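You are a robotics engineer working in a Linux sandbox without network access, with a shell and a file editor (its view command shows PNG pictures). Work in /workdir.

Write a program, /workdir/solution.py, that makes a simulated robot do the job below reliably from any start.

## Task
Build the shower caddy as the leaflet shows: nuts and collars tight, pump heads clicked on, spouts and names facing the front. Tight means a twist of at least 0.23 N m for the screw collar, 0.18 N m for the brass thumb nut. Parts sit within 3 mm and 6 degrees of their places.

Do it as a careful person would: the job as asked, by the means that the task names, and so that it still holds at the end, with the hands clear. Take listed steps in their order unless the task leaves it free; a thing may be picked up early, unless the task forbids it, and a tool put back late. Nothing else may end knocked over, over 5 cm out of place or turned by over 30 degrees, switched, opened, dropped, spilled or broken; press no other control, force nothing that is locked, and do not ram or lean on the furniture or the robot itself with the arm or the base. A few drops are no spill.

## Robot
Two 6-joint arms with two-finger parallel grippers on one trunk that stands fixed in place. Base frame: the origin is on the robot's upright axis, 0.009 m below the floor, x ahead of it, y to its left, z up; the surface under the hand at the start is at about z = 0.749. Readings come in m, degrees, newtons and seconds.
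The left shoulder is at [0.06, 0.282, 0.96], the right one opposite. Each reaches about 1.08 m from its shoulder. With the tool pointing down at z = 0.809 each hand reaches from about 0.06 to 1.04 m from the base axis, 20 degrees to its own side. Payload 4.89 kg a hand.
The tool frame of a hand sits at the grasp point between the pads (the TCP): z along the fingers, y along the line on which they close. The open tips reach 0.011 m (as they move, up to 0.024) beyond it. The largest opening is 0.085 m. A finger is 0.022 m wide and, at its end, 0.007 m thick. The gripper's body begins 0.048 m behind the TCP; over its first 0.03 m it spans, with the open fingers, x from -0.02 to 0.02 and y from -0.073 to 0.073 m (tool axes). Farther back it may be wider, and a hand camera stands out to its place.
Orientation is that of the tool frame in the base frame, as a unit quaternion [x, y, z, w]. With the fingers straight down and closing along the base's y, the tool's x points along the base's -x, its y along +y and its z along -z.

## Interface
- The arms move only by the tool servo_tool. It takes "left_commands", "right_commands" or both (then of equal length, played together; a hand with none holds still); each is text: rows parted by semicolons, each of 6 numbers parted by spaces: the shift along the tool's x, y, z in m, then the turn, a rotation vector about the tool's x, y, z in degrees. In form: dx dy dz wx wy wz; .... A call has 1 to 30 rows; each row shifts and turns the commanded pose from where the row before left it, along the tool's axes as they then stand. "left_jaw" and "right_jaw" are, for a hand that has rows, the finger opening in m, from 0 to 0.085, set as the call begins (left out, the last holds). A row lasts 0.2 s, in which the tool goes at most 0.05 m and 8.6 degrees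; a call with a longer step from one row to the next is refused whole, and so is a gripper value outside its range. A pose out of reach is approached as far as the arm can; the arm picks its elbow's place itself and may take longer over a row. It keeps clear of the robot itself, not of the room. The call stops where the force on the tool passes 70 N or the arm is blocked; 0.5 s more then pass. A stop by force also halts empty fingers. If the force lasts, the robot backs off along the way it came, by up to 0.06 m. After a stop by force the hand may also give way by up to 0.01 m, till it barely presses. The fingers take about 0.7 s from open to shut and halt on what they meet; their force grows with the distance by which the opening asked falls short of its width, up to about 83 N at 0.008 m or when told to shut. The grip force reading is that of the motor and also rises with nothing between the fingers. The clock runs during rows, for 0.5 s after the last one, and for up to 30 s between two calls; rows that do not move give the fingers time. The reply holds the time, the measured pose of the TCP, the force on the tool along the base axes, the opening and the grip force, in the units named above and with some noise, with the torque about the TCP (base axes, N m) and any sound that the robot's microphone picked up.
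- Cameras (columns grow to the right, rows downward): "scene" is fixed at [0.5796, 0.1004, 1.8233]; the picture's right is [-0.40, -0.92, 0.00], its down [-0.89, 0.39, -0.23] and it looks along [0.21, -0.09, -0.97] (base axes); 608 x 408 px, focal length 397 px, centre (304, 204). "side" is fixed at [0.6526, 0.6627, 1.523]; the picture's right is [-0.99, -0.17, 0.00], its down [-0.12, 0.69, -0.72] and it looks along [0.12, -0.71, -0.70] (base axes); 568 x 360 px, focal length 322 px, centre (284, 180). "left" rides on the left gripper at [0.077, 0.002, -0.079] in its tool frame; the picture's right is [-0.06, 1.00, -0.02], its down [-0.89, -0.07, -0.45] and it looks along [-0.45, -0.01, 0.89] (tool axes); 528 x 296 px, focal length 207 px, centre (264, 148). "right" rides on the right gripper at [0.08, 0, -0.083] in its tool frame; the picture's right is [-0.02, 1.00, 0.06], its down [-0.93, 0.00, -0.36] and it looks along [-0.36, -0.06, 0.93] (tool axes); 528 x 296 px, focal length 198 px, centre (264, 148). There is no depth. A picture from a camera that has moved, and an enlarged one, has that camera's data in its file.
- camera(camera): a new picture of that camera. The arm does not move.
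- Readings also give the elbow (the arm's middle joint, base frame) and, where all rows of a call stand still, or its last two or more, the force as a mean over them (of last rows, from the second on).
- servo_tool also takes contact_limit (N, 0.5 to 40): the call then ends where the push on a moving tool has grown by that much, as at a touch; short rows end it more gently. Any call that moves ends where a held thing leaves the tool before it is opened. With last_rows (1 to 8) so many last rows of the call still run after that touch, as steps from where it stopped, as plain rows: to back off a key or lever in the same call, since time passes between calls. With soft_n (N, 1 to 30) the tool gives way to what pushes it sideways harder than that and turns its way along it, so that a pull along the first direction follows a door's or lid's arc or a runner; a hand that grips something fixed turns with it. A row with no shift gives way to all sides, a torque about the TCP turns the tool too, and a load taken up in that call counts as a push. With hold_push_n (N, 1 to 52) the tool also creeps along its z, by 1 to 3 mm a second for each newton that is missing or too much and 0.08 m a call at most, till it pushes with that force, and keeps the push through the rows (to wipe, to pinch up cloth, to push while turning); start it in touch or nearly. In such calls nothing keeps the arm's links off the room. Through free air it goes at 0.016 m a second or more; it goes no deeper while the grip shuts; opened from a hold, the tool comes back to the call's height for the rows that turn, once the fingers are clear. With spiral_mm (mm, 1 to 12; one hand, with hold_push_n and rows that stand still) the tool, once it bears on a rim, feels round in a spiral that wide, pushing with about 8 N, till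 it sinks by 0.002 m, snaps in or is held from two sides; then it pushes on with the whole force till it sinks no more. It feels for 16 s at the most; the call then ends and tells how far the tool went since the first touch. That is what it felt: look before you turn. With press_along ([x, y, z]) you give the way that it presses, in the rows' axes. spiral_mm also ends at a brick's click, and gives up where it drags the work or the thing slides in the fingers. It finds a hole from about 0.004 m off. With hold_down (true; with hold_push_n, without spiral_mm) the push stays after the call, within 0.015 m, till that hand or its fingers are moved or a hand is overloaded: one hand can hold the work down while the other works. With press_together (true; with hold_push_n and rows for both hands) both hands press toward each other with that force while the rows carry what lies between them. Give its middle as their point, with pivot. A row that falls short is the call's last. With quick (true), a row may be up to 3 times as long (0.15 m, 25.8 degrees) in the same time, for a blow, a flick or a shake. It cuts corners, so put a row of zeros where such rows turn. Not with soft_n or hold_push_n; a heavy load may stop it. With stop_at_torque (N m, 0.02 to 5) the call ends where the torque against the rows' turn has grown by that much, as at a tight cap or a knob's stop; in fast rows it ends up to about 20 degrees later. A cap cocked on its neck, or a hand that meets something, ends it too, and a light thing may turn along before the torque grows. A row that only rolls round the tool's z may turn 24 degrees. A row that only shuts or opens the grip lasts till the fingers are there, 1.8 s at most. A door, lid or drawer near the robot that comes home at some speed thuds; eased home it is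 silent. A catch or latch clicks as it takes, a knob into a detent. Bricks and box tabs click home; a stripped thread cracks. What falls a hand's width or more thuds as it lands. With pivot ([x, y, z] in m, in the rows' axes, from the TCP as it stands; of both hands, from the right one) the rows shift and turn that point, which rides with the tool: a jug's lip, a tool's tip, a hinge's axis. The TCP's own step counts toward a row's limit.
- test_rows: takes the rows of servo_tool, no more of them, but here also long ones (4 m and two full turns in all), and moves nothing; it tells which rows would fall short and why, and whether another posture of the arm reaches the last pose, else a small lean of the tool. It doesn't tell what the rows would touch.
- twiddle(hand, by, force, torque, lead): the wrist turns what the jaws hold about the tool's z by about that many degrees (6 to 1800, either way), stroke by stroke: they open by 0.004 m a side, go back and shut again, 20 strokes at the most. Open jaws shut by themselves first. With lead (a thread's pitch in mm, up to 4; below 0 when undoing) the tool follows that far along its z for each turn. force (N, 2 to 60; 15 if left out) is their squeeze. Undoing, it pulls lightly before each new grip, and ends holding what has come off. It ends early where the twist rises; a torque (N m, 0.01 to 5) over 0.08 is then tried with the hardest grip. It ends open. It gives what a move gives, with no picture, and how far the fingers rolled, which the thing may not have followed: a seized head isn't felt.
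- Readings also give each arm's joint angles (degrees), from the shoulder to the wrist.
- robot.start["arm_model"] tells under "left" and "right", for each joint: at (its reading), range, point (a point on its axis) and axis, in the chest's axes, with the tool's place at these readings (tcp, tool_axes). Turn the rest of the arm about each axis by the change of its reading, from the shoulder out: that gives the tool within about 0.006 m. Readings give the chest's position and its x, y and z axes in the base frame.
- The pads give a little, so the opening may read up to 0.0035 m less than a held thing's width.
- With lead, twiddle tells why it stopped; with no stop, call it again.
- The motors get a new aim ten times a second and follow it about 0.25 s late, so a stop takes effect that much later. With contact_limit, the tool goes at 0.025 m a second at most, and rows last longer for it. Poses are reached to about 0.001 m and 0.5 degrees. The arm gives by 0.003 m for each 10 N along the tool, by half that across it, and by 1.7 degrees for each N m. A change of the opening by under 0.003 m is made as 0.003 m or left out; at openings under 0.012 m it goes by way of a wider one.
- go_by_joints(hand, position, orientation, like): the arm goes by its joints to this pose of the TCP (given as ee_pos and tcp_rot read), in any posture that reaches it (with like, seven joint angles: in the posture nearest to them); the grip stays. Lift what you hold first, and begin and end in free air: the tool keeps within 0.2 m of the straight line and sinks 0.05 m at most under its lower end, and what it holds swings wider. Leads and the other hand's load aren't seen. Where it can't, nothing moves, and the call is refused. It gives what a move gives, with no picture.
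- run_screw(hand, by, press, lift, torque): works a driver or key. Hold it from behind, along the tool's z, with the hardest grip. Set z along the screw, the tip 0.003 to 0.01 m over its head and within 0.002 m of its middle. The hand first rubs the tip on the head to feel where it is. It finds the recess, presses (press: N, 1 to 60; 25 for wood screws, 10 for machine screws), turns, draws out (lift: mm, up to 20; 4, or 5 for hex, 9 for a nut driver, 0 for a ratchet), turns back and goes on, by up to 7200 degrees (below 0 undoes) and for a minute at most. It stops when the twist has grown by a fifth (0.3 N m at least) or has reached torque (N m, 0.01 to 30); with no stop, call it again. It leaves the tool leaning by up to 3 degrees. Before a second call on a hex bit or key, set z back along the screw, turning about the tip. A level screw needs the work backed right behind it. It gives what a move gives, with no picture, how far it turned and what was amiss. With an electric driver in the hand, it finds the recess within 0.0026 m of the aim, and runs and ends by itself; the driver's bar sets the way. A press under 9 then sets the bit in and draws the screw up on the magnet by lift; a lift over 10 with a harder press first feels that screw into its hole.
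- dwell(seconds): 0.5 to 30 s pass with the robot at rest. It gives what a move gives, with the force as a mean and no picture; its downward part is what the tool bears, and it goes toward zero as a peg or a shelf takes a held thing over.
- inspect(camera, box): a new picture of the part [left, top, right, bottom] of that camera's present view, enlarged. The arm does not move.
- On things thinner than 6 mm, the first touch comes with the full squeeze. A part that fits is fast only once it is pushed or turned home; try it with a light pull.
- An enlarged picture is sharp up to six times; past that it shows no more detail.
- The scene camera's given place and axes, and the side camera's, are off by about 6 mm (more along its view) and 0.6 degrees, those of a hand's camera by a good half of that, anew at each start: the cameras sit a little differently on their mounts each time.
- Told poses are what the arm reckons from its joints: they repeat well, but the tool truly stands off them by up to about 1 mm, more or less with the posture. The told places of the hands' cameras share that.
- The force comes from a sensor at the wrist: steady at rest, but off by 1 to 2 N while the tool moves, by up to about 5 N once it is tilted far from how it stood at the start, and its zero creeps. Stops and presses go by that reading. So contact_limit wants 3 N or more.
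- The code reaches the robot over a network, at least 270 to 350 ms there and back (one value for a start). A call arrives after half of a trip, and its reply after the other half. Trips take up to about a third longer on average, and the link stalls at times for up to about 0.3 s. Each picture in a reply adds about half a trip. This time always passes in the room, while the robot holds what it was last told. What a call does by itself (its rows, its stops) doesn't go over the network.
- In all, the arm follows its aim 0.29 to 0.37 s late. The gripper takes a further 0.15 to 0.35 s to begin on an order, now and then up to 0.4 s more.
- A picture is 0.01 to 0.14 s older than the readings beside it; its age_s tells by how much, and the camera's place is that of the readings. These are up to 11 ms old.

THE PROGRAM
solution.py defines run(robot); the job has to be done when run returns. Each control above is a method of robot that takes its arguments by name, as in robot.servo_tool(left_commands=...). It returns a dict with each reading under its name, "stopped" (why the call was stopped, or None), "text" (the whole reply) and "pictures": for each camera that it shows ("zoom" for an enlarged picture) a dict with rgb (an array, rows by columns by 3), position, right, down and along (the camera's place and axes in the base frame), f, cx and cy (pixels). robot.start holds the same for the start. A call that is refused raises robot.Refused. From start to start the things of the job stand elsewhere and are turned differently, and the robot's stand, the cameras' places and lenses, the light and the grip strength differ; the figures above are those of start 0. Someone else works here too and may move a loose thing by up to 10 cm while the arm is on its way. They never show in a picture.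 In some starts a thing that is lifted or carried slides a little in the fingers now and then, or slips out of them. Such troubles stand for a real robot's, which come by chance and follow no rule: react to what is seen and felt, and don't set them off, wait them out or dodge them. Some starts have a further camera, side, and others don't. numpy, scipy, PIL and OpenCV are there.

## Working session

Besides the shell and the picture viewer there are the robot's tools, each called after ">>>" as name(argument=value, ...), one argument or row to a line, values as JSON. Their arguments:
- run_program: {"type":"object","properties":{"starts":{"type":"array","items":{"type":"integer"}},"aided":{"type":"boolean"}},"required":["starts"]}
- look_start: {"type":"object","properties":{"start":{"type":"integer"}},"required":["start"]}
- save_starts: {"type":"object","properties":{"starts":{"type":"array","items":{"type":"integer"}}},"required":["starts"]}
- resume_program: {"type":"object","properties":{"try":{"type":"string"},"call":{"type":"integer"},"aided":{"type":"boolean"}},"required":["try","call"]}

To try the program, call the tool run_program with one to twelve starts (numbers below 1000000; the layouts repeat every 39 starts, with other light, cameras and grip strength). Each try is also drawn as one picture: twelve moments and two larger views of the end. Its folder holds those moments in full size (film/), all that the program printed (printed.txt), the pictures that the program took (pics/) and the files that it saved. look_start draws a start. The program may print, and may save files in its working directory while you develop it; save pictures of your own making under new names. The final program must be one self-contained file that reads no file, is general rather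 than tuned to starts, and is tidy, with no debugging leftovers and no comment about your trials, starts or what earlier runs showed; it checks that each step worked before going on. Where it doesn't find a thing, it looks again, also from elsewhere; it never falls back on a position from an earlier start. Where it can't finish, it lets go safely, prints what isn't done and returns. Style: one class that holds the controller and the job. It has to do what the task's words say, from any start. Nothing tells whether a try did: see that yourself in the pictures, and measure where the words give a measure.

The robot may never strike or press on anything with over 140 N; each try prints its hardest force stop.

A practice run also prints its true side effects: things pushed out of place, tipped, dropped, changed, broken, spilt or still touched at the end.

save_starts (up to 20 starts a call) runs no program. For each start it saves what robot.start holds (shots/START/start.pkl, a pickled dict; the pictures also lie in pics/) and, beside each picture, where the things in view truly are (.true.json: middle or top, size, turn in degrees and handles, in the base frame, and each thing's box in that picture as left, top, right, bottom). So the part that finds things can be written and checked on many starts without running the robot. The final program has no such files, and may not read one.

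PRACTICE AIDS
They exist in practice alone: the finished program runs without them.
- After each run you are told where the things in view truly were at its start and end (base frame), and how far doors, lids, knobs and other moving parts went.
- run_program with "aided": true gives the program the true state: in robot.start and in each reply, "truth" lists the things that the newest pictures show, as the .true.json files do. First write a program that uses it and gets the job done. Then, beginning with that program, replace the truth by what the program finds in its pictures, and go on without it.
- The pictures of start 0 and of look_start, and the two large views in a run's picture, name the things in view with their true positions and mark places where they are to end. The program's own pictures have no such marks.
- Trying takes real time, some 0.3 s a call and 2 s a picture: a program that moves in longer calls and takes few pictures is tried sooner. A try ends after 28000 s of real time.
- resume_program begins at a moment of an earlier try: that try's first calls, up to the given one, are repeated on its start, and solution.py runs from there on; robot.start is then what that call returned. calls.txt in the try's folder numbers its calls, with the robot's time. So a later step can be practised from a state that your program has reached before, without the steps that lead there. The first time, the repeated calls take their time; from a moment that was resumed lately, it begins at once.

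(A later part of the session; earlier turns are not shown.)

```bash
cd /workdir && cat src/e_look.py
```

```text
# ---------------------------------------------------------------- the job

class CaddyBuilder:
    """Finds the kit, brings the base within reach and puts the parts on in the leaflet's order."""

    APPROACH, RELEASE = 14, 8
    TRIES = 6
    COLOURS = ("green", "orange", "pink")
    MOVABLE = ("tray", "bottle", "nut", "collar", "head")
    PARK = ((420, 600, 1100), 0, 0)
    LOOKOUTS = (((660, 170, 1080), 0, -8), ((780, 480, 1050), -50, -5), ((520, 520, 1100), -15, 0))

    def __init__(self, robot):
        self.robot = robot
        self.reading, self.tools = None, {}
        self.note(robot.start)
        self.lens = {camera: robot.start["pictures"][camera] for camera in ("scene", *HANDS)}
        self.mount = {hand: inverse(self.tool(hand)) @ camera_pose(self.lens[hand]) for hand in HANDS}
        self.fix = {camera: np.eye(4) for camera in self.lens}
        self.cast, self.wood = {}, None
        self.scale = 1.0
        self.table = 740.0
        self.floor = np.full(MAP_SIZE, self.table, np.float32)
        self.things = []
        self.base = None
        self.held = None
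        self.lost = []
        self.strength = 7.0
        self.grasps = {}
        self.steps = leaflet(self.COLOURS)

    # ------------------------------------------------------------ readings and pictures

    def note(self, reply):
        self.reading = reply
        for hand in HANDS:
            turn = np.degrees(Rotation.from_quat(reply[f"{hand}_tcp_rot"]).as_rotvec())
            self.tools[hand] = frame(1000 * np.array(reply[f"{hand}_ee_pos"]), turn)

    def tool(self, hand):
        return self.tools[hand]

    def gap(self, hand):
        return 1000 * self.reading[f"{hand}_finger_gap"]

    def force(self, hand):
        return np.array(self.reading[f"{hand}_contact_force"])

    def twist(self, hand):
        return self.reading[f"{hand}_wrist_torque"][2]

    def enlarge(self, camera, box):
        return self.robot.inspect(camera=camera, box=[int(edge) for edge in box])["pictures"]["zoom"]

    def develop(self, camera, picture):
        """Makes a view with the camera's true place, the fingers before it and the camera's colour cast taken out."""
        view = new_view(camera, picture)
        view.pose = view.told @ self.fix[camera]
        if camera in HANDS:
            view.tool = view.told @ inverse(self.mount[camera])
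            view.blockers = [(finger_shape(self.gap(camera)), view.tool)]
        if camera not in self.cast:
            pixels = project(view, np.mgrid[680:1050:8, -450:450:8, :1].reshape(3, -1).T + self.table * Z)
            tones = sample(view.tone, pixels[within(view, pixels)])
            blue = np.median(tones[tones[:, 0] < np.percentile(tones[:, 0], 30) + 0.08], axis=0)
            grey = commonest(tones[tones[:, 2] > blue[2], :2], blue[:2] + (0.39, 0))
            self.cast[camera] = Record(grey=np.float32((*grey, blue[2])), blue=blue[:2] - grey)
            if camera == "scene":
                self.wood = commonest(tones[:, :2] - grey, (0.54, 0.08))
        view.tone, view.blue, view.wood = view.tone - self.cast[camera].grey, self.cast[camera].blue, self.wood
        table = length(view.tone[::3, ::3, :2] - view.blue) < 0.06
        if table.mean() > 0.03:
            view.tone[..., 2] -= np.median(view.tone[::3, ::3, 2][table])
        return view

    def overview(self, camera):
        """All that a camera sees, twice enlarged."""
        high, wide = np.array(self.lens[camera]["rgb"].shape[:2]) // 2
        tiles = [[self.enlarge(camera, (x, y, x + wide, y + high)) for x in (0, wide)] for y in (0, high)]
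        whole = np.vstack([np.hstack([tile["rgb"] for tile in row]) for row in tiles])
        return camera, dict(tiles[0][0], rgb=whole)

    def close_up(self, hand, points, margin):
        """A hand camera's picture, enlarged as far as it still shows the points with a margin."""
        lens = self.lens[hand]
        local = apply(inverse(self.tool(hand) @ self.mount[hand] @ self.fix[hand]), points)
        depth = np.maximum(local[:, 2:], 40)
        size = np.array(lens["rgb"].shape[1::-1])
        low = np.maximum((lens["f"] * (local[:, :2] - margin) / depth).min(0) + size / 2, 0)
        high = np.minimum((lens["f"] * (local[:, :2] + margin) / depth).max(0) + size / 2, size)
        half = np.floor(size / 2 * np.clip(((high - low) / size).max(), 1 / 6, 1))
        middle = np.clip(np.round((low + high) / 2), half, size - half)
        view = self.develop(hand, self.enlarge(hand, (*(middle - half), *(middle + half))))
        self.tools[hand] = view.tool
        return view

    def survey(self):
        """Overviews by both hands from the lookouts, after one by the scene camera with the arms clear."""
        pictures = []
        for lookout in self.LOOKOUTS:
            self.station_both(*lookout)
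            pictures += [self.overview(hand) for hand in HANDS]
        self.station_both(*self.PARK)
        return [self.develop(*picture) for picture in [self.overview("scene"), *pictures]]

    # ------------------------------------------------------------ finding things

    def new_thing(self, name, colour=None):
        shape = np.array(SHAPES[name], float) * np.r_[[self.scale] * 8, 1]
        corners = np.vstack(hulls(shape))
        middle = (corners.min(0) + corners.max(0)) / 2 * (1, 1, 0.1 if name == "base" else 1)
        return Record(name=name, kind=KINDS[name], colour=colour or KINDS[name].colour, shape=shape,
                      hulls=hulls(shape), corners=corners, middle=middle, pose=None, seat=None, fast=False,
                      checked=False, astray=False, slack=self.APPROACH,
                      radius=length((corners - middle) * (1, 1, 0.3)).max())

    def resting(self, thing, astray=False):
        """The ways in which a thing may rest on the table, with its middle over the origin."""
        poses = [frame((self.table + level * self.scale) * Z) for level in thing.kind.stands[:1 + astray]]
        for turn in thing.kind.lies if astray else ():
            lowest = apply(frame(turn=turn), thing.corners)[:, 2].min()
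            poses.append(frame((self.table - lowest) * Z, turn))
        return [moved(pose, -apply(pose, thing.middle) * (1, 1, 0)) for pose in poses]

    def others(self, *but):
        return [thing for thing in self.things if not any(thing is other for other in but)]

    def explained(self, view, colour):
        """The pixels of the fingers and of the known things that show in a colour."""
        alike = ("brass", "orange") if colour == "brass" else (colour,)
        known = [outline for thing in self.things if thing.colour in alike
                 for outline in silhouette(view, thing, thing.pose)]
        known += [project(view, apply(place, hull)) for shape, place in view.blockers for hull in hulls(shape)]
        return fill(np.zeros(view.size[::-1], np.uint8), known, 1)

    def unexplained(self, view, colour):
        """A view without the edges, and the patches of a colour, that known things or the leaflet account for."""
        known = np.zeros_like(view.grain)
        for thing in self.things:
            found = seen_edges(view, thing.shape, thing.pose, self.screens(thing, thing.pose, 30), 2)
            pixels, normals = edge_pixels(view, found, thing.pose)
            np.add.at(known, tuple(np.round(pixels).astype(int).T[::-1]), doubled(normals))
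        known = cv2.GaussianBlur(known, (0, 0), 1.5)
        alike = np.minimum(30 * length(known), 1) * np.clip(7 * (unit(view.grain) * unit(known)).sum(-1) - 5.5, 0, 1)
        square = np.float32(view.centre + [(0, 0), (99, 0), (99, 99), (0, 99)])
        ground = np.float32(ground_plan(np.array([sight(view, pixel, self.table * Z) for pixel in square])))
        top = cv2.warpPerspective(np.uint8(self.table_top()), cv2.getPerspectiveTransform(ground, square), view.size)
        rest = shade(view, colour) & top & (1 - self.explained(view, colour))
        view = heeding(view, (1 - alike) * (0.4 + 0.6 * top if colour == "light" else 1))
        view.masks = {**view.masks, colour: rest} if colour == "light" else view.masks
        return view

    def table_top(self):
        return abs(self.floor - self.table - 24) < 25

    def blobs(self, view, thing):
        """The middle pixel and the half extent of each patch of the thing's colour that nothing known explains."""
        explained = cv2.dilate(self.explained(view, thing.colour), np.ones((7, 7)))
        mask = cv2.morphologyEx(shade(view, thing.colour) & (1 - explained), cv2.MORPH_OPEN, np.ones((3, 3)))
        _, _, stats, middles = cv2.connectedComponentsWithStats(mask)
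        top, least = self.table_top(), max(0.15 * np.prod(np.sort(np.ptp(thing.corners, axis=0))[:2]), 40)
        for (_, _, wide, high, area), pixel in zip(stats[1:], middles[1:]):
            point = sight(view, pixel, (self.table + thing.middle[2]) * Z)
            size = pixel_size(view, point)
            if 500 < point[0] < 1170 and top[cells(point)] and least < area * size ** 2 < 40 * thing.radius ** 2 + 9000:
                yield pixel, max(max(wide, high) * size, thing.astray * np.ptp(thing.corners, axis=0).max()) / 2

    def match(self, view, thing, rest, pixel, reach):
        """The best score and pose of a thing that rests so near a pixel, whichever way it is turned."""
        middle = sight(view, pixel, apply(rest, thing.middle))
        sides = thing.kind.sides * (2 if thing.name == "name" else 1) if rest[2, 2] > 0.9 else 1
        poses = frame(middle * (1, 1, 0)) @ about(Z, np.arange(0, 360 / sides, 10 if sides > 2 else 6)) @ rest
        return sweep(view, thing, poses, np.clip(reach, 15, 200))

    def settle(self, views, thing, pose, reach=6, swing=4, depth=0.25, others=()):
        """Searches one or two views near a pose, then fits the thing to all views. Returns support and pose."""
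        turns = [0] if thing.kind.sides == ROUND and abs(pose[2, 2]) > 0.9 else np.linspace(-swing, swing, 3 + swing)
        poses = moved(pose, turn=np.outer(turns, Z), pivot=apply(pose, thing.middle))
        starts = [sweep(view, thing, poses, reach, others=[*view.blockers, *others])[1] for view in views[:2]]
        tilt = 3 if thing.astray or thing.name == "pump" and not thing.seat else 0.1
        return max((refine(views, thing, start, (3, 3, depth, tilt, tilt, 3), others=others)
                    for start in starts + [pose] * (len(views) > 1)), key=lambda fit: fit[0])

    def lift(self, view, views, thing, pose):
        """Slides a pose along a view's line of sight, and tips it, until all views show the thing best."""
        middle = apply(pose, thing.middle)
        ray = view.pose[:3, 3] - middle
        hinge = unit(np.cross(ray, pose[:3, np.ptp(thing.corners, axis=0).argmax()]))
        tips, heights = np.mgrid[-27:28:3, -3:130 * self.scale:1.5].reshape(2, -1)
        guesses = moved(pose, np.outer(heights, ray / ray[2]), np.outer(tips, hinge), middle)
        borne = self.borne(thing, guesses)
        scores = sum(support(each, seen_edges(each, thing.shape, pose, each.blockers, 6), guesses[borne])
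                     for each in views if borne.any()) / len(views) - abs(tips[borne]) / 600
        return guesses[borne][scores.argmax()] if borne.any() else pose

    def borne(self, thing, poses):
        """Whether a thing in each of these poses has something under it and is not sunk in the table."""
        corners, chart = apply(poses, thing.corners), relief(np.minimum(self.floor, self.table + 12), self.things)
        return (headroom(widened(chart, 10), corners) < 10) & (corners[..., 2].min(-1) > self.table - 5)

    def sightings(self, view, views, things, hints):
        """Rated poses for those patches in a view, or places near the hints, that look most like one of the things."""
        hints = [(project(view, point), reach) for point, reach in hints]
        guesses = [(*self.match(view, thing, rest, pixel, reach), thing) for thing in things
                   for pixel, reach in [*hints, *self.blobs(view, thing)] for rest in self.resting(thing, thing.astray)]
        guesses += [(0.9, lost.pose, thing) for thing in things for lost in self.lost if lost.name == thing.name]
        for score, pose, thing in sorted(guesses, key=lambda guess: -guess[0])[:7 * len(things)]:
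            _, pose = self.settle([view], thing, pose)
            sigmas = (3, 3, 0.3, 0.1, 0.1, 3)
            if thing.astray:
                sigmas = (3, 3, 3, 6, 6, 4)
                _, pose = refine(views, thing, self.lift(view, views, thing, pose), sigmas)
            clear, pose = refine(views, thing, pose, sigmas, others=self.screens(thing, pose))
            seen, whole = (len(seen_edges(view, thing.shape, pose, each)) for each in (self.screens(thing, pose), ()))
            if seen > 0.25 * whole and (not thing.astray or self.borne(thing, pose)):
                yield Record(rating=clear + 0.3 * score, clear=clear, name=thing.name, pose=pose)

    def plausible(self, views, thing, pose, share=0.3):
        """Whether the place is vacant and has the thing's colour."""
        coloured = any(coverage(view, thing, pose, self.screens(thing, pose)) > share for view in views)
        return coloured and not self.taken(thing, pose)

    def spot(self, views, wanted):
        """Looks for the wanted things, all of one colour, and adds those that it finds to the known ones."""
        astray, fits, examined = wanted[0].astray, [], []
        searched = [self.unexplained(view, wanted[0].colour) for view in views] if astray else views
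        hints = [(lost.spot, 100) for lost in self.lost] + [(self.base.pose[:3, 3], 170)] if astray else []
        for view in searched:
            fits += self.sightings(view, searched, list({thing.name: thing for thing in wanted}.values()), hints)
            for fit in sorted(fits, key=lambda fit: -fit.rating):
                thing = next((thing for thing in wanted if thing.name == fit.name), None)
                least = (0.35 - 0.1 * astray) if view is searched[-1] else 0.52
                if not thing or fit.clear < least or not self.plausible(views, thing, fit.pose):
                    continue
                if astray:
                    middle = apply(fit.pose, thing.middle)
                    if len(examined) > 4 or any(length(middle - other) < 12 for other in examined):
                        continue
                    examined.append(middle)
                    thing, fit = self.examine(thing, fit.pose, wanted)
                if thing:
                    thing.pose = fit.pose
                    self.things.append(thing)
                    wanted = [other for other in wanted if other is not thing]
            if not wanted:
                return

    def screens(self, thing, pose, near=170):
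        """The shapes and poses of what stands near enough to hide the thing."""
        slot = [(np.array(block(60, 18, 0, 8 * self.scale) + hollow(60, 2.6, 1, 8)), pose)]
        around = [(other.shape, other.pose) for other in self.others(thing, self.held and self.held.thing)
< truncated lines 254-272 >
...t(thing, pose)

    def lose(self, thing, pose):
        """Forgets a thing, but for where it last was."""
        if thing is self.base:
            thing.pose = frame((*pose[:2, 3], self.table), heading(pose) * Z)
        else:
            self.things = self.others(thing)
            self.lost = [*self.lost[-2:], Record(name=thing.name, pose=thing.pose, spot=(*pose[:2, 3], self.table))]

    def correct(self, thing, pose):
        """Notes a thing's pose. With the base or the lock plate on it, the whole caddy shifts and turns."""
        if thing is self.base or thing is self.landmark():
            was = thing.pose
            shift, turn = (pose - was)[:3, 3] * (1, 1, 0), wrap(heading(pose) - heading(was)) * Z
            for other in self.things:
                if other.seat or other is self.base:
                    other.pose = moved(other.pose, shift, turn, was[:3, 3])
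        thing.pose = pose

    def landmark(self):
        """The part by which the caddy is best seen from above."""
        return next((plate for plate in self.known("plate") if plate.seat), self.base)

    def find_caddy(self, views, pivot):
        """Measures the caddy, which may have been shifted or have turned about the pivot."""
        landmark, fits = self.landmark(), []
        for swing, reach in ((0, 4), (50, 14), (30, 110)):
            poses = moved(landmark.pose, turn=np.outer(np.arange(-swing, swing + 1, 2), Z), pivot=pivot)
            fits.append(self.settle(views, landmark, sweep(views[0], landmark, poses, reach)[1], 8, 2))
        clear, pose = max(fits, key=lambda fit: fit[0])
        if clear < 0.3:
            raise RuntimeError("the caddy is not to be seen")
        self.correct(landmark, pose)

    def look_from(self, hand, poses, points, margin):
        """Close-ups of the points from each pose, the last one first. The hand stands at the first pose."""
        views = [self.close_up(hand, points, margin)]
        for pose in poses[1:]:
            self.steer(hand, pose)
            views.insert(0, self.close_up(hand, points, margin))
        return views

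    def peer_at(self, thing, pose, height, turns=(0, -60, 60)):
        """Close-ups of where a thing would be in this pose, from where least of it is hidden."""
        middle, choices = apply(pose, thing.middle), []
        for hand in HANDS:
            clearance = self.clearance(hand, 85, 12)
            for turn, (tilt, rise) in itertools.product(turns, ((10, 0), (35, 0), (25, 90))):
                aim = frame(middle, turn * Z) @ about(Y, 10 - tilt) @ frame((height + rise + thing.radius) * Z)
                home = reachable(hand, aim @ about(Y, -10) @ DOWN)
                home = reachable(hand, moved(home, max(20 - clearance(home), 0) * Z))
                effort = length((home - aim)[:3, 3]) + rise + tilt + abs(turn) / 2 - np.sign(middle[1]) * HANDS[hand]
                if clearance(home) > 10 and abs(posture(hand, home).spin) < FULL_SPIN - 10:
                    choices.append((self.outlook(hand, home, 85, thing, pose) / (150 + effort), hand, home))
        if not choices:
            raise RuntimeError(f"no hand can look at the {thing.name}")
        _, hand, home = max(choices, key=lambda choice: choice[0])
        poses = self.vantages(hand, home, 85, thing, pose)
        self.travel(hand, poses[0], 85)
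        return self.look_from(hand, poses, apply(pose, thing.corners), 22)

    def locate(self, hand, thing, reach):
        """Measures a thing from where the hand is and from beside that. Returns the first picture."""
        poses = self.vantages(hand, self.tool(hand), self.gap(hand), thing, thing.pose)[::-1]
        views = self.look_from(hand, poses, self.visible(thing), reach + 3)[::-1]
        self.fit(views, thing, reach)
        return views[0]

    def visible(self, thing):
        """The corners of a thing, less those that are sunk in a bottle or a rack."""
        low = 95 * self.scale if thing.name == "pump" and thing.pose[2, 2] > 0.9 else 0
        return apply(thing.pose, thing.corners[thing.corners[:, 2] >= low])

    def lettered(self, view, thing):
        """A name plate's pose, turned so that the lettering is on its front and, if that is in view, upright."""
        facing = np.sign(apply(inverse(thing.pose), view.pose[:3, 3])[1])
        face = np.mgrid[-21:21:0.25, :1, 10.5:22:0.5].T[:, 0] + 2 * facing * Y
        tones = np.log(sample(view.light, project(view, apply(thing.pose, self.scale * face))).sum(-1) + 0.003)
        strokes = abs(ndimage.gaussian_filter(tones, (2, 1)) - ndimage.gaussian_filter(tones, (2, 10))).mean(1)
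        in_view = strokes.max() > 0.06
        pose = thing.pose @ about(Z, 180 * (in_view == (facing > 0)))
        if in_view and face[strokes.argmax(), 0, 2] < 13.5:
            return moved(pose, turn=180 * pose[:3, 1], pivot=apply(pose, thing.middle))
        return pose

    def read_name(self, thing):
        """Looks at a name plate's face and turns its pose so that the lettering is on its front."""
        along = thing.pose[:2, 0] * np.sign(thing.pose[1, 0])
        views = self.peer_at(thing, thing.pose, 45, [np.degrees(np.arctan2(-along[0], along[1]))])
        self.fit(views, thing, 14)
        thing.pose, thing.checked = self.lettered(views[0], thing), True

    def map_floor(self, views):
        """Maps the table top, with the stands on it as low humps and the leaflet as a high one."""
        ground = np.dstack([np.moveaxis(np.indices(MAP_SIZE), 0, -1) * CELL + MAP_CORNER, np.full(MAP_SIZE, self.table)])
        bare = np.zeros(MAP_SIZE, np.uint8)
        for view in views:
            pixels = project(view, ground)
            bare |= sample(shade(view, "table"), pixels, cv2.INTER_NEAREST) & within(view, pixels)
        patches, _ = ndimage.label(narrowed(bare, 6))
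        top = cv2.findNonZero((patches == 1 + np.bincount(patches.ravel())[1:].argmax()).astype(np.uint8))
        top = widened(fill(np.zeros(MAP_SIZE, np.uint8), [top[:, 0]], 1), 3)
        loose = fill(np.zeros(MAP_SIZE, np.uint8), [ground_plan(apply(thing.pose, thing.corners)) for thing in self.things
                                                    if thing.name not in ("plate", "name")], 1)
        unexplained = top & (1 - bare) & (1 - widened(loose, 8))
        self.floor = np.where(top, self.table, self.table - 50).astype(np.float32)
        self.floor[widened(narrowed(unexplained, 3), 3) > 0] = self.table + 11 * self.scale
        self.floor[widened(narrowed(unexplained, 48), 68) & unexplained > 0] = self.table + 300

    def taken(self, thing, pose):
        """Whether a known thing, its through holes included, already fills the place."""
        core = apply(pose, thing.middle + 0.7 * (thing.corners - thing.middle))
        solids = [(other.shape[(other.shape[:, 8] > 0) | (other.shape[:, 4] > 0)], inverse(other.pose))
                  for other in self.others(thing) if other.name not in ("rack", "base")]
        return any(np.mean(distance(shape, apply(back, core)) < 1) > 0.15 for shape, back in solids)

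    def missing(self):
        """New things for all of the kit that is not known, in groups that may be mistaken for each other."""
        groups = [[(name, None, 1)] for name in ("base", "plate", "tray", "rack")]
        groups += [[(name, colour, 1)] for name in ("bottle", "name") for colour in self.COLOURS]
        groups += [[("pump", None, 3)], [("head", None, 3), ("collar", None, 3)], [("nut", None, 2)]]
        groups = [[self.new_thing(name, colour) for name, colour, count in group
                   for _ in range(count - len(self.known(name, colour)))] for group in groups]
        return [group for group in groups if group]

    def known(self, name, colour=None):
        return [thing for thing in self.things if thing.name == name and colour in (None, thing.colour)]

    def aim_at_fingers(self, hand, views):
        """Corrects a hand camera's place so that it sees the pads where they are."""
        pads = pad_edges(self.gap(hand))
        grain = cv2.GaussianBlur(sum(view.grain for view in views), (0, 0), 1.5)
        shifts = np.mgrid[-10:10.1:1, -10:10.1:0.8, -12:12.1:1].reshape(3, -1).T
        pixels = project(views[0], pads[::3, :3] - shifts[:, None], self.mount[hand])
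        normals = edge_pixels(views[0], pads[::3], np.eye(4), self.mount[hand])[1]
        rough = moved(self.mount[hand], shifts[(sample(grain, pixels) * doubled(normals)).sum((1, 2)).argmax()])
        x = adjust([(view, pads) for view in views], lambda x: [(np.eye(4), moved(rough, x[:3], x[3:]))] * len(views),
                   (3, 3, 3, 0.3, 0.3, 0.3), (3, 2, 1.5, 1, 0.7))
        self.fix[hand] = inverse(self.mount[hand]) @ moved(rough, x[:3], x[3:])
        for view in views:
            view.pose = view.told @ self.fix[hand]

    def gauge(self, views):
        """Finds the base and, from where the hands' sight lines to it meet, the kit's size and the table's height."""
        for view in views:
            guesses = []
            for self.scale in (0.94, 1.0, 1.06):
                base = self.new_thing("base")
                for pixel, reach in self.blobs(view, base):
                    score, pose = self.match(view, base, self.resting(base)[0], pixel, reach)
                    guesses += [(score, self.scale, base, pose @ about(Z, turn)) for turn in (0, 180)]
            fits = [(*self.settle([view], base, pose, 12, depth=20), scale, base)
                    for _, scale, base, pose in sorted(guesses, key=lambda guess: -guess[0])[:6]]
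            clear, pose, self.scale, base = max(fits, key=lambda fit: fit[0], default=(0, None, 1.0, None))
            if clear > 0.4:
                break
        else:
            raise RuntimeError("the base is not to be seen")
        eye = view.pose[:3, 3]
        stretch = (self.table - eye[2]) / (pose[2, 3] - eye[2])
        self.scale *= stretch
        base, pose = self.new_thing("base"), moved(pose, (pose[:3, 3] - eye) * (stretch - 1))
        fits = [(view.pose[:3, 3], *self.settle([view], base, pose, 35, 2, 20)) for view in views]
        good = sorted(fits[1:], key=lambda fit: -fit[1])[:4]
        system = np.vstack([np.c_[np.eye(3), eye - seen[:3, 3]] for eye, _, seen in good])
        *where, stretch = np.linalg.lstsq(system, np.concatenate([eye for eye, _, _ in good]), rcond=None)[0]
        self.scale, self.table = self.scale * stretch, where[2]
        base = self.new_thing("base")
        base.pose = frame(where, heading(good[0][2]) * Z)
        self.base, self.things = base, [base]
        eye, _, seen = fits[0]
        views[0].pose = moved(views[0].pose, where - (eye + (seen[:3, 3] - eye) * stretch))
        self.fix["scene"] = inverse(views[0].told) @ views[0].pose

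    def calibrate(self, views, things):
        """Fits the cameras' places, the kit's size and the table's height to the pads and to these things."""
        cameras = list(self.fix)
        items = [(view, i, seen_edges(view, thing.shape, thing.pose, view.blockers + self.screens(thing, thing.pose), 6))
                 for view in views for i, thing in enumerate(things)]
        items = [item for item in items if len(item[2]) >= 12]
        items += [(view, None, pad_edges(self.gap(view.camera))) for view in views if view.camera in HANDS]

        def unpack(x):
            fixes = {camera: self.fix[camera] @ frame(part[:3], part[3:])
                     for camera, part in zip(cameras, x[2:20].reshape(3, 6))}
            return fixes, [moved(thing.pose, (dx, dy, x[1]), turn * Z)
                           for thing, (dx, dy, turn) in zip(things, x[20:].reshape(-1, 3))]

        def place(x):
            fixes, poses = unpack(x)
            grow = np.diag([1 + x[0]] * 3 + [1])
            return [(view.tool if i is None else poses[i] @ grow, view.told @ fixes[view.camera]) for view, i, _ in items]

        sigmas = [0.02, 5] + [10] * 3 + [0.6] * 3 + ([2] * 3 + [0.3] * 3) * 2 + [3, 3, 1] * len(things)
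        x = adjust([(view, found) for view, _, found in items], place, sigmas, (3, 2, 1.5, 1, 1))
        self.fix, poses = unpack(x)
        self.scale, self.table = self.scale * (1 + x[0]), self.table + x[1]
        for thing in self.things:
            vars(thing).update(vars(self.new_thing(thing.name, thing.colour)), pose=moved(thing.pose, x[1] * Z))
        for thing, pose in zip(things, poses):
            thing.pose = pose
        for view in views:
            view.pose = view.told @ self.fix[view.camera]

    def first_look(self):
        views = self.survey()
        for hand in HANDS:
            self.aim_at_fingers(hand, [view for view in views if view.camera == hand])
        self.gauge(views)
        self.calibrate(views, self.things)
        for name in ("plate", "tray"):
            self.spot(views, [self.new_thing(name)])
        self.calibrate(views, self.things)
        for group in self.missing():
            if group[0].name in ("rack", "bottle"):
                self.spot(views, group)
        self.map_floor(views)
        for group in self.missing():
            self.spot(views, group)
        self.calibrate(views, [thing for thing in self.things if thing.name in ("base", "plate", "collar", "nut")])
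        self.map_floor(views)
        if self.missing():
            self.review()

    def review(self):
        """Looks the table over again: forgets what is not where it was, and finds what is missing."""
        views = self.survey()
        self.find_caddy(views, self.base.pose[:3, 3])
        for thing in self.others(self.base):
            if not thing.seat:
                clear, _ = refine(views, thing, thing.pose, (2, 2, 0.3, 0.1, 0.1, 2),
                                  others=self.screens(thing, thing.pose))
                if clear < 0.4:
                    self.lose(thing, thing.pose)
        for group in self.missing():
            for thing in group:
                thing.astray = thing.name != "rack"
            self.spot(views, group)

    def examine(self, thing, rough, wanted):
        """Looks from near at what may be a stray thing. Returns which of the wanted it is, if any, and how it lies."""
        views, kinds = self.peer_at(thing, rough, 60), {other.name: other for other in wanted}
        searched = [self.unexplained(view, thing.colour) for view in views]
        clear, pose = self.settle(searched, thing, rough, depth=3, others=self.screens(thing, rough))
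        fits = [Record(clear=clear + 0.02, name=thing.name, pose=pose),
                *self.sightings(searched[0], searched, list(kinds.values()), [(apply(rough, thing.middle), 40)])]
        for fit in sorted(fits, key=lambda fit: -fit.clear):
            thing = kinds[fit.name]
            if (fit.clear > 0.45 and self.plausible(views, thing, fit.pose, 0.4)
                    and weakest(views, thing, fit.pose, self.screens(thing, fit.pose)) > 0.2):
                return thing, fit
        return None, None
```

```bash
cd /workdir && cat src/c_vision.py
```

```text
# ---------------------------------------------------------------- pictures

def camera_pose(picture):
    axes = np.array([picture["right"], picture["down"], picture["along"]]).T
    return frame(1000 * np.asarray(picture["position"]), np.degrees(Rotation.from_matrix(axes).as_rotvec()))


def new_view(camera, picture):
    """A picture with its camera data, its log colours and the direction of its edges at every pixel."""
    light = cv2.GaussianBlur((picture["rgb"].astype(np.float32) / 255) ** 2.2, (0, 0), 0.7)
    gx, gy = (cv2.Sobel(perceived(light), -1, i, 1 - i, scale=1 / 8) for i in (1, 0))
    xx, xy, yy = (cv2.GaussianBlur(g.sum(2), (0, 0), 0.8) for g in (gx * gx, gx * gy, gy * gy))
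    noise = float(np.percentile((xx + yy)[::3, ::3], 30)) + 0.05
    r, g, b = np.moveaxis(np.log(255 * light ** (1 / 2.2) + 4), -1, 0)
    told = camera_pose(picture)
    return Record(camera=camera, light=light, tone=np.dstack([r - b, g - (r + b) / 2, (r + g + b) / 3]),
                  grain=np.dstack([xx - yy, 2 * xy]) / (xx + yy + 4 * noise)[..., None], noise=noise ** 0.5,
                  told=told, pose=told, f=picture["f"], centre=np.array([picture["cx"], picture["cy"]]) - 0.5,
                  size=np.array(light.shape[1::-1]), tool=None, blockers=[], masks={}, heed=None)


def perceived(light):
    return 255 * (np.maximum(light, 0) + 0.001) ** 0.25


def shade(view, colour):
    """The pixels of a colour. Tones are redness and greenness relative to grey, brightness relative to the table."""
    if colour not in view.masks:
        red, green, bright = np.moveaxis(view.tone, -1, 0)
        redder, greener = red - view.wood[0], green - view.wood[1]
        grey = (red > 0.58 * view.blue[0]) & (red < 0.19) & (abs(green) < 0.085)
        blue = (abs(red - view.blue[0] - 0.02) < 0.13) & (abs(green - view.blue[1]) < 0.06)
        orange = (redder > 0.1) & (green < 0.38 * red - 0.17)
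        view.masks = {name: mask.astype(np.uint8) for name, mask in {
            "table": blue & (abs(bright + 0.1) < 0.6),
            "light": grey & (bright > -0.15),
            "dark": (grey & (bright < 0.05)) | ((red < 0) & (abs(green) < 0.09) & (bright < -0.7)),
            "green": (green > 0.11) & (green > 0.55 * red),
            "pink": (green < -0.06) & (red > 0) & (redder < 0.08),
            "orange": orange,
            "brass": orange | ((red > 0.2) & (greener > 0.035 - 0.13 * abs(redder)) & (green < 0.7 * red)),
            "wood": (red > 0.13) & (abs(redder) < 0.45) & (abs(greener - 0.2 * redder) < 0.12),
        }.items()}
    return view.masks[colour]


def commonest(tones, guess):
    """The middle of the cluster of tones that lies nearest to a guess."""
    for spread in (0.3, 0.2, 0.1):
        guess = np.median([guess, *tones[length((tones - guess) * (1.3, 2)) < spread]], axis=0)
    return guess


def heeding(view, heed):
    """A view in which the edges count only by this share at each pixel."""
    heed = np.float32(0.1 + 0.9 * heed)
    return Record(**dict(vars(view), grain=view.grain * heed[..., None],
                         heed=heed if view.heed is None else heed * view.heed))


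def focused(view, thing, pose):
    """A near view of a name plate with those edges played down that do not border on its colour."""
    size = thing.radius / pixel_size(view, pose[:3, 3])
    if thing.name != "name" or size < 55 or shade(view, thing.colour).sum() < 0.04 * size ** 2:
        return view
    return heeding(view, cv2.dilate(shade(view, thing.colour), np.ones((7, 7))))


def project(view, points, pose=None):
    pose = view.pose if pose is None else pose
    local = (points - pose[:3, 3]) @ pose[:3, :3]
    return view.centre + view.f * local[..., :2] / np.maximum(local[..., 2:], 5)


def sight(view, pixel, through, normal=Z):
    """Where a pixel's ray meets the plane through a point."""
    ray = view.pose[:3, :3] @ np.r_[(pixel - view.centre) / view.f, 1]
    return view.pose[:3, 3] + ray * ((through - view.pose[:3, 3]) @ normal) / (ray @ normal)


def pixel_size(view, point):
    return max((point - view.pose[:3, 3]) @ view.pose[:3, 2], 60) / view.f


def within(view, pixels, margin=2):
    return np.all((pixels >= margin) & (pixels <= view.size - 1 - margin), axis=-1)


def sample(image, pixels, mode=cv2.INTER_LINEAR):
    grid = np.asarray(pixels, np.float32).reshape(len(pixels), -1, 2)
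    values = cv2.remap(image, grid, None, mode, borderMode=cv2.BORDER_REPLICATE)
    return values.reshape(pixels.shape[:-1] + image.shape[2:])


def fill(canvas, outlines, value):
    """Paints the convex hull of each set of pixels."""
    for pixels in outlines:
        corners = np.round(16 * np.clip(pixels, -9000, 9000)).astype(np.int32)
        cv2.fillConvexPoly(canvas, cv2.convexHull(corners), value, shift=4)
    return canvas


def seen_edges(view, shape, pose, others=(), spacing=4):
    """The edges of a shape, in its own frame, that neither it nor the other (shape, pose) pairs hide."""
    eye = view.pose[:3, 3]
    middle = apply(pose, Z * shape[:, 5].max() / 2)
    found = edges(shape, apply(inverse(pose), eye), max(spacing * pixel_size(view, middle), 0.4))
    found = found[within(view, project(view, apply(pose, found[:, :3])))]
    for body, place in [(shape, pose), *others]:
        back = inverse(place)
        found = found[~hidden(body, apply(back @ pose, found[:, :3]), apply(back, eye))]
    return found


def edge_pixels(view, found, pose, camera=None):
    """Where edge points fall in a view, and their normals there."""
    pixels = project(view, apply(pose, found[:, :3]), camera)
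    along = unit(project(view, apply(pose, found[:, :3] + 0.1 * found[:, 3:]), camera) - pixels)
    return pixels, along[..., ::-1] * (-1, 1)


def doubled(normals):
    return np.stack([normals[..., 0] ** 2 - normals[..., 1] ** 2, 2 * normals[..., 0] * normals[..., 1]], axis=-1)


def support(view, found, poses):
    """From 0 to 1, for one pose or each of several: how well the picture shows these edges."""
    if len(found) < 12:
        return 0.0
    pixels, normals = edge_pixels(view, found, poses)
    return ((sample(view.grain, pixels) * doubled(normals)).sum(-1) * within(view, pixels)).mean(-1)


def nearest_edges(view, pixels, normals, spread):
    """How far along its normal the picture's edge lies from each pixel, and how clear that edge is."""
    offsets = np.arange(-2.5 * spread - 1, 2.5 * spread + 1.01, 0.25)
    lines = pixels[:, None] + offsets[:, None] * normals[:, None]
    beside = (normals[:, ::-1] * (-1.5, 1.5))[:, None]
    profile = sum(sample(view.light, lines + k * beside, cv2.INTER_CUBIC) for k in (-1, 0, 1)) / 3
    slope, contrast = (length(ndimage.gaussian_filter1d(p, 2, axis=1, order=1))
                       for p in (profile, 4 * perceived(profile) / view.noise))
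    if view.heed is not None:
        contrast *= sample(view.heed, lines) ** 2
    peaks = (slope == ndimage.maximum_filter1d(slope, 15, axis=1)) & (contrast > 1.5)
    score = (peaks * contrast ** 0.7 * np.exp(-0.5 * (offsets / spread) ** 2))[:, 1:-1]
    best, rows = score.argmax(1) + 1, np.arange(len(pixels))
    before, peak, after = (slope[rows, best + k] for k in (-1, 0, 1))
    between = np.clip(0.5 * (before - after) / np.minimum(before - 2 * peak + after, -1e-12), -1, 1)
    return offsets[best] + 0.25 * between, score.any(1) * np.minimum(contrast[rows, best] / 6, 1)


def adjust(sightings, place, sigmas, spreads):
    """Fits parameters with these prior sigmas to the (view, edges) sightings.

    place(x) gives, for each sighting, the pose of its edges and the pose of its camera.
    """
    sigmas = np.asarray(sigmas, float)
    x = np.zeros(len(sigmas))

    def pixels_at(values):
        return np.vstack([project(view, apply(pose, found[:, :3]), camera)
                          for (view, found), (pose, camera) in zip(sightings, place(values * sigmas))])

    start = pixels_at(x)
    motion = np.stack([100 * (pixels_at(step) - start) for step in 0.01 * np.eye(len(x))], axis=-1)
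    for spread in spreads:
        misses, normals, weights = [], [], []
        for (view, found), (pose, camera) in zip(sightings, place(x * sigmas)):
            pixels, across = edge_pixels(view, found, pose, camera)
            miss, clear = nearest_edges(view, pixels, across, spread)
            misses.append(miss)
            normals.append(across)
            weights.append(clear * min(1, 40 / len(clear)))
        misses, weights = np.concatenate(misses), np.concatenate(weights)
        slopes = (motion * np.vstack(normals)[..., None]).sum(1)
        step = np.zeros(len(x))
        for _ in range(6):
            trust = weights / (1 + ((misses - slopes @ step) / (0.5 * spread)) ** 2) / spread ** 2
            step = np.linalg.solve((slopes.T * trust) @ slopes + np.eye(len(x)), slopes.T @ (trust * misses) - x)
        x += step
    return x * sigmas


def silhouette(view, thing, pose):
    return [project(view, apply(pose, hull)) for hull in thing.hulls]


def sweep(view, thing, poses, reach, normal=Z, others=()):
    """Slides the thing, in each of the poses, over the picture. Returns the best score and pose."""
    view, size = focused(view, thing, poses[0]), pixel_size(view, apply(poses[0], thing.middle))
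    cell = max(1.0, np.clip(reach / 8, thing.radius / 120, thing.radius / 20) / size)
    colour = shade(view, thing.colour).astype(np.float32) - shade(view, "table")
    evidence = cv2.resize(np.dstack([view.grain * max(1, 0.6 * cell), colour]).astype(np.float32), None,
                          fx=1 / cell, fy=1 / cell, interpolation=cv2.INTER_AREA)
    span = int(reach / size / cell) + 1
    evidence = np.pad(cv2.GaussianBlur(evidence, (0, 0), 0.7), ((span, span + 2), (span, span + 2), (0, 0)))
    best = (-1.0, poses[0])
    for pose in poses:
        found = seen_edges(view, thing.shape, pose, others, 2 * cell)
        if len(found) < 12:
            continue
        pixels, normals = edge_pixels(view, found, pose)
        cells = ((pixels + 0.5) / cell).astype(int)
        low, high = cells.min(0), cells.max(0) + 1
        lines = np.zeros((*(high - low)[::-1], 2), np.float32)
        np.add.at(lines, tuple((cells - low).T[::-1]), doubled(normals) / len(cells))
        area = fill(np.zeros(lines.shape[:2], np.float32),
                    [(outline + 0.5) / cell - 0.5 - low for outline in silhouette(view, thing, pose)], 1)
        area *= fill(np.zeros_like(area), [(pixels + 0.5) / cell - 0.5 - low], 1)
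        template = np.dstack([lines, 0.5 * area / max(area.sum(), 1)]).astype(np.float32)
        window = evidence[low[1]:high[1] + 2 * span, low[0]:high[0] + 2 * span]
        _, score, _, where = cv2.minMaxLoc(cv2.matchTemplate(window, template, cv2.TM_CCORR))
        if score > best[0]:
            anchor = apply(pose, found[:, :3].mean(0))
            there = sight(view, project(view, anchor) + (np.array(where) - span) * cell, anchor, normal)
            best = (score, moved(pose, there - anchor))
    return best


def refine(views, thing, pose, sigmas, axes=np.eye(3), pivot=None, others=()):
    """Fits the thing's edges to the views, free by sigmas along and about the axes. Returns support and pose."""
    pivot = apply(pose, thing.middle) if pivot is None else pivot
    views = [focused(view, thing, pose) for view in views]
    for spreads in ((4, 3, 2, 2), (1.5, 1, 1, 0.7)):
        sightings = [(view, seen_edges(view, thing.shape, pose, [*view.blockers, *others])) for view in views]
        sightings = [(view, found) for view, found in sightings if len(found) >= 12]
        if not sightings:
            return 0.0, pose

        def place(x, start=pose, count=len(sightings)):
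            grown = frame(thing.middle) @ np.diag([1 + x[6]] * 3 + [1]) @ frame(-thing.middle)
            return [(moved(start, axes @ x[:3], axes @ x[3:6], pivot) @ grown, None)] * count

        pose = place(np.r_[adjust(sightings, place, (*sigmas, 0.01 if len(views) > 1 else 0.003), spreads)[:6], 0])[0][0]
    return np.average([support(view, found, pose) for view, found in sightings],
                      weights=[len(found) for _, found in sightings]), pose


def weakest(views, thing, pose, others):
    """The support of the thing's edges in that direction in which they have the least."""
    shown, expected = np.zeros((2, 2)), np.eye(2)
    for view in views:
        pixels, normals = edge_pixels(view, seen_edges(view, thing.shape, pose, [*view.blockers, *others]), pose)
        if len(pixels):
            shown += normals.T * (sample(view.grain, pixels) * doubled(normals)).sum(1) @ normals
            expected += normals.T @ normals
    return np.linalg.eigvals(inverse(expected) @ shown).real.min()


def coverage(view, thing, pose, others):
    """The share of what a view shows of a thing that has its colour."""
    area = fill(np.zeros(view.size[::-1], np.uint8), silhouette(view, thing, pose), 1)
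    pixels = np.argwhere(area)[::area.sum() // 600 + 1, ::-1]
    depth = min(pixel_size(view, corner) for corner in apply(pose, (thing.corners[::7] + thing.middle) / 2))
    points = depth * np.c_[pixels - view.centre, np.full(len(pixels), view.f)]
    shown = np.ones(len(pixels), bool)
    for shape, place in [*view.blockers, *others]:
        back = inverse(place) @ view.pose
        shown &= ~hidden(shape, apply(back, points), back[:3, 3])
    return shade(view, thing.colour)[tuple(pixels[shown].T[::-1])].sum() / max(shown.sum(), 0.4 * len(shown), 1)


def pad_edges(opening):
    """The clearest edges of the two finger pads, in the tool's frame."""
    lines = [((11, 1.6, -35), (11, 1.6, -5)), ((11, 6.65, -35), (11, 6.65, -5)), ((11, 2, -37.5), (11, 6.5, -37.5)),
             ((-11, 0, -30), (-11, 0, -5)), ((-7, 0, 0), (7, 0, 0))]
    return np.vstack([trace((np.array(line) + (0, opening / 2, tip(opening))) * (1, side, 1), 1)
                      for line in lines for side in (1, -1)])
```

```bash
cd /workdir && sed -n 250,275p src/e_look.py; grep -n "def hidden" -A28 src/a_geometry.py; grep -n "HAND_SHAPE" -B1 -A8 src/a_geometry.py | head -40; cat dev/sim.py; cat dev/ld.py
```

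```text
    def screens(self, thing, pose, near=170):
        """The shapes and poses of what stands near enough to hide the thing."""
        slot = [(np.array(block(60, 18, 0, 8 * self.scale) + hollow(60, 2.6, 1, 8)), pose)]
        around = [(other.shape, other.pose) for other in self.others(thing, self.held and self.held.thing)
                  if length((other.pose - pose)[:2, 3]) < near + other.radius]
        return around + slot * self.racked(thing, pose)

    def racked(self, thing, pose):
        """Whether this is a name plate that stands in its wooden rack."""
        return bool(thing.name == "name" and not thing.seat and pose[2, 2] > 0.9 and 3 < pose[2, 3] - self.table < 9)

    def fit(self, views, thing, reach):
        """Measures a thing that should be within reach of where it is thought to be."""
        freedom = (2 if len(views) > 1 else 0.25, self.screens(thing, thing.pose))
        clear, pose = self.settle(views, thing, thing.pose, reach, 4, *freedom)
        if clear < 0.6:
            wider = self.settle(views, thing, thing.pose, 22, 16, *freedom)
            clear, pose = wider if wider[0] > max(clear + 0.12, 0.5) else (clear, pose)
        if clear < 0.35:
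            if not thing.seat and thing is not self.base:
                self.lose(thing, thing.pose)
            raise RuntimeError(f"the {thing.name} is not where it should be")
        self.correct(thing, pose)

    def lose(self, thing, pose):
        """Forgets a thing, but for where it last was."""
174:def hidden(shape, points, eye):
175-    """Which of the points the shape hides from the eye."""
176-    rays = unit(eye - points)
177-    x, y, a, b, z0, z1, r0, r1, _ = shape.T
178-    r = np.maximum(r0, r1)
179-    box = np.array([np.min([x - a - r, y - b - r, z0], axis=1), np.max([x + a + r, y + b + r, z1], axis=1)])
180-    crossing = (box[:, None] - points) / np.where(abs(rays) < 1e-9, 1e-9, rays)
181-    gone = np.maximum(crossing.min(0).max(1), 0.6)
182-    end = np.minimum(crossing.max(0).min(1), length(eye - points) - 30)
183-    blocked = np.zeros(len(points), bool)
184-    for _ in range(40):
185-        live = np.flatnonzero(~blocked & (gone < end))
186-        if not len(live):
187-            break
188-        gap = distance(shape, points[live] + gone[live, None] * rays[live])
189-        blocked[live] = gap < -0.12
190-        gone[live] += np.maximum(gap, 0) + 0.4 + 0.02 * gone[live]
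191-    return blocked
192-
193-
194-def tip(opening):
195-    """How far the fingertips reach beyond the TCP at this opening."""
196-    return np.sqrt(57 ** 2 - (opening / 2 - 5.5) ** 2) - 32.4
197-
198-
199-def finger_shape(opening):
200-    end, inner = tip(opening), opening / 2
201-    steps = [(11, 0, 7.5, 0, 37.5), (9, 7.5, 13, 6.5, 38), (14, 0, 20, 38, 43), (19, 0, 33, 43, 48 + end)]
202-    return np.array([piece for side in (1, -1) for a, y0, y1, near, far in steps
205-
206:HAND_SHAPE = np.array(block(20, 71, -100, -48) + block(38, 38, -300, -72, r=38)
207-                      + block(14, 20, -120, -83, x=-43) + block(14, 14, -112, -81, x=82) + block(18, 7, -125, -100, x=55))
# kinematic dry run of the planner on a saved first look
from ld import *
import multiprocessing as mp
class Fake:
    class Refused(Exception): pass
    def __init__(s,c): s.c=c; s.t=0; s.out=[]
    def servo_tool(s,**k):
        c=s.c; r=dict(c.reading,stopped=None,text='snap')
        for h in HANDS:
            if h+'_commands' not in k: continue
            rows=np.array([[float(x) for x in a.split()] for a in k[h+'_commands'].split(';')]); T=c.tool(h); q=3 if k.get('quick') else 1
            for a in rows:
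                assert length(a[:3])<=.05*q and length(a[3:])<=max(8.6*q,24*(length(a[3:5])<1e-3)),(a,k.keys())
                T=T@frame(1000*a[:3],a[3:]); p=posture(h,T)
                if p.span>816 or abs(p.spin)>174: s.out.append('[span %.0f spin %.0f]'%(p.span,p.spin))
            r[h+'_ee_pos']=T[:3,3]/1000; r[h+'_tcp_rot']=Rotation.from_matrix(T[:3,:3]).as_quat()
            if h+'_jaw' in k: r[h+'_finger_gap']=k[h+'_jaw'] or .013
        s.t+=.85+.2*len(rows); return r
def load(f):
    c=CaddyBuilder(Record(start=start(0))); d=pickle.load(open(f,'rb'))
    for k in ('scale','table','floor','things','base'): setattr(c,k,d[k])
    for t in c.things: vars(t).update(vars(c.new_thing(t.name,t.colour)),pose=t.pose)
    return c
def stub(c,o):
    import ld; ld.refine=lambda v,t,p,*a,**k:(1,p); rng=np.random.default_rng(int(c.table*100))
    c.find_caddy=c.fit=c.check_grip=c.confirm=c.watch=lambda *a,**k:None
    c.close_up=lambda h,*a:Record(blockers=[],tool=c.tool(h),pose=c.tool(h)@c.mount[h],f=200,centre=np.array([264,148]),size=np.array([528,296]))
    def rn(t):
        t.checked=True
        if rng.random()<.5: t.pose=t.pose@about(Z,180); return True
    c.read_name=rn; tk=c.take
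    def take(t,p):
        j=c.jaws; c.jaws=lambda h,w:j(h,p.pick.width); tk(t,p); c.jaws=j; c.strength=7; o.append('%s:%s%d(%.0f)'%(t.name[:3],p.hand[0],p.pick.tilt,p.cost))
    c.take=take
    def screw(t):
        h,g,arc=c.stroke_plan(t); o.append('~%s%d/%d'%(h[0],g.tilt,10*len(arc)-10)); c.fasten(t)
    c.screw=screw
def dry(f):
    c=load(f); R=c.robot=Fake(c); o=R.out; t0=time.process_time(); c.station_both(*c.PARK); stub(c,o)
    b=lambda:'(%.0f,%.0f,%.0f)'%(*c.base.pose[:2,3],heading(c.base.pose))
    hl=c.haul; c.haul=lambda g,p,l:(hl(g,p,l),o.append('HAUL%s^%.0f%s'%([int(q.pick.tilt) for q in p],l,b())))
    o.append(b())
    try: c.bring_base()
    except RuntimeError as e: o.append('!!'+str(e))
    o.append(b()); pickle.dump({k:getattr(c,k) for k in ('scale','table','floor','things','base')},open('/tmp/b%s.pkl'%re.findall(r'\d+',f)[-1],'wb'))
    for s in iter(c.next_step,None):
        try: c.install(s)
        except (RuntimeError,ValueError) as e: o.append('!!'+str(e)[:40]); s.done=True
    return '%s t%.0f cpu%.0f '%(re.findall(r'\d+',f)[-1],R.t,time.process_time()-t0)+' '.join(o)
if __name__=='__main__':
    for r in mp.Pool(2).imap(dry,sys.argv[1:]): print(r,flush=True)
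import os; os.environ['OMP_NUM_THREADS']=os.environ['OPENBLAS_NUM_THREADS']='1'
import json,glob,sys,re,pickle,time
sys.path.insert(0,'/workdir/dev')
_src=''.join(open(f).read() for f in sorted(glob.glob('/workdir/src/*.py'))); open('/tmp/all.py','w').write(_src); exec(compile(_src,'/tmp/all.py','exec')); cv2.setNumThreads(0)
from truth import truth,start
from mont import mont
np.set_printoptions(precision=2,suppress=True,linewidth=170)
def pic(f):
    j=json.load(open(f[:-3]+'json')); j['rgb']=cv2.imread(f)[...,::-1].copy(); return j
def stitched(fs):
    p=[pic(f) for f in fs]; a=[q['rgb'] for q in p]
    return dict(p[0],rgb=np.vstack([np.hstack(a[:2]),np.hstack(a[2:])]))
def toolpose(r,h): return frame(1000*np.array(r[h+'_ee_pos']),Rotation.from_quat(r[h+'_tcp_rot']).as_rotvec(degrees=True))
def mount(i,h): s=start(i); return inverse(toolpose(s,h))@camera_pose(s['pictures'][h])
def survey_pics(i):
    fs=sorted(glob.glob(f'/workdir/runs/012_start{i}/pics/*zoom.png'))
    return [(c,stitched(fs[4*k:4*k+4])) for k,c in enumerate(['left','right']*3+['scene'])]
def show(v,sets,k=1.,gam=.42):
    im=cv2.resize((255*v.light[...,::-1]**gam).clip(0,255).astype('u1'),None,fx=k,fy=k,interpolation=cv2.INTER_CUBIC)
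    for P,c in zip(sets,itertools.cycle([(0,0,255),(0,255,0),(255,0,255),(0,255,255)])):
        for u in project(v,P):
            if abs(u).max()<3000: cv2.circle(im,tuple(np.round(((u+.5)*k-.5)*16).astype(int)),10,c,-1,cv2.LINE_AA,4)
    return im
def rundir(r): return '/workdir/runs/'+r.replace('_','_start',1)
def zooms(r):
    d=rundir(r); ns=[int(l.split()[0]) for l in open(d+'/calls.txt') if 'inspect' in l]
    return dict(zip(ns,sorted(glob.glob(d+'/pics/*zoom.png'),key=lambda f:int(f.split('/')[-1].split('_')[0]))))
def state(r,tag):
    c=CaddyBuilder(Record(start=start(int(r.split('_')[1])%39))); d=rundir(r); c.floor=pickle.load(open(d+'/ov/first.pkl','rb'))['floor']
    vars(c).update(pickle.load(open(d+'/ov/%s.pkl'%('%04d'%tag if isinstance(tag,int) else tag),'rb')))
    if not isinstance(c.lost,list): c.lost=[] if c.lost is None else [Record(name='',spot=c.lost)]
    for t in c.things: vars(t).update({k:v for k,v in vars(c.new_thing(t.name,t.colour)).items() if k not in ('pose','seat','checked','fast','astray') or not hasattr(t,k)})
    if not isinstance(c.cast['scene'],Record):
        f=d+'/ov/cast.pkl'
        if not os.path.exists(f): c.cast={}; first_views(r,c); pickle.dump((c.cast,c.wood),open(f,'wb'))
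        c.cast,c.wood=pickle.load(open(f,'rb'))
    return c
def moment(r,n):
    """builder state and view of close-up call n"""
    c=state(r,n); p=pic(zooms(r)[n]); h=min(HANDS,key=lambda h:length(c.tool(h)[:3,3]-camera_pose(p)[:3,3]))
    return c,c.develop(h,p)
def events(r,pat): return [(int(m[0]),m[1]) for m in re.findall(r'#(\d+) (%s.*)'%pat,open(rundir(r)+'/log.txt').read())]
def over(v,items,k=1.5,txt=''):
    im=show(v,[apply(P,seen_edges(v,t.shape,P,v.blockers+o,5)[:,:3]) for t,P,o in items],k); cv2.putText(im,txt,(4,20),0,.7,(0,255,255),2); return im
def first_views(r,c):
    fs=list(zooms(r).values())[:28]; ps=[(cam,stitched(fs[4*k:4*k+4])) for k,cam in enumerate(['left','right']*3+['scene'])]
    return [c.develop(*p) for p in ps[-1:]+ps[:-1]]
def review_views(r,n):
    """state before the review that began after call n, and its survey"""
    c=state(r,'pre%04d'%n); z=zooms(r); fs=[z[k] for k in sorted(z) if k>n][:28]
    for h in HANDS: c.reading[h+'_finger_gap']=.085
    ps=[(cam,stitched(fs[4*k:4*k+4])) for k,cam in enumerate(['left','right']*3+['scene'])]
    return c,[c.develop(*p) for p in ps[-1:]+ps[:-1]]
def crop(v,point,half,items=(),out=330,txt=''):
    u=project(v,np.array(point,float)); h=half/pixel_size(v,np.array(point,float)); k=out/2/h
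    M=np.array([[k,0,out/2-k*u[0]],[0,k,out/2-k*u[1]]]); im=cv2.warpAffine((255*v.light[...,::-1]**.45).clip(0,255).astype('u1'),M,(out,out),flags=cv2.INTER_CUBIC)
    for (t,P),col in zip(items,itertools.cycle([(0,0,255),(0,200,0),(255,0,255)])):
        for q in project(v,apply(P,seen_edges(v,t.shape,P,v.blockers,4/k*1.2)[:,:3]))@M[:,:2].T+M[:,2]: cv2.circle(im,tuple(np.round(q*16).astype(int)),8,col,-1,cv2.LINE_AA,4)
    cv2.putText(im,txt,(4,16),0,.5,(0,255,255),1); return im
```

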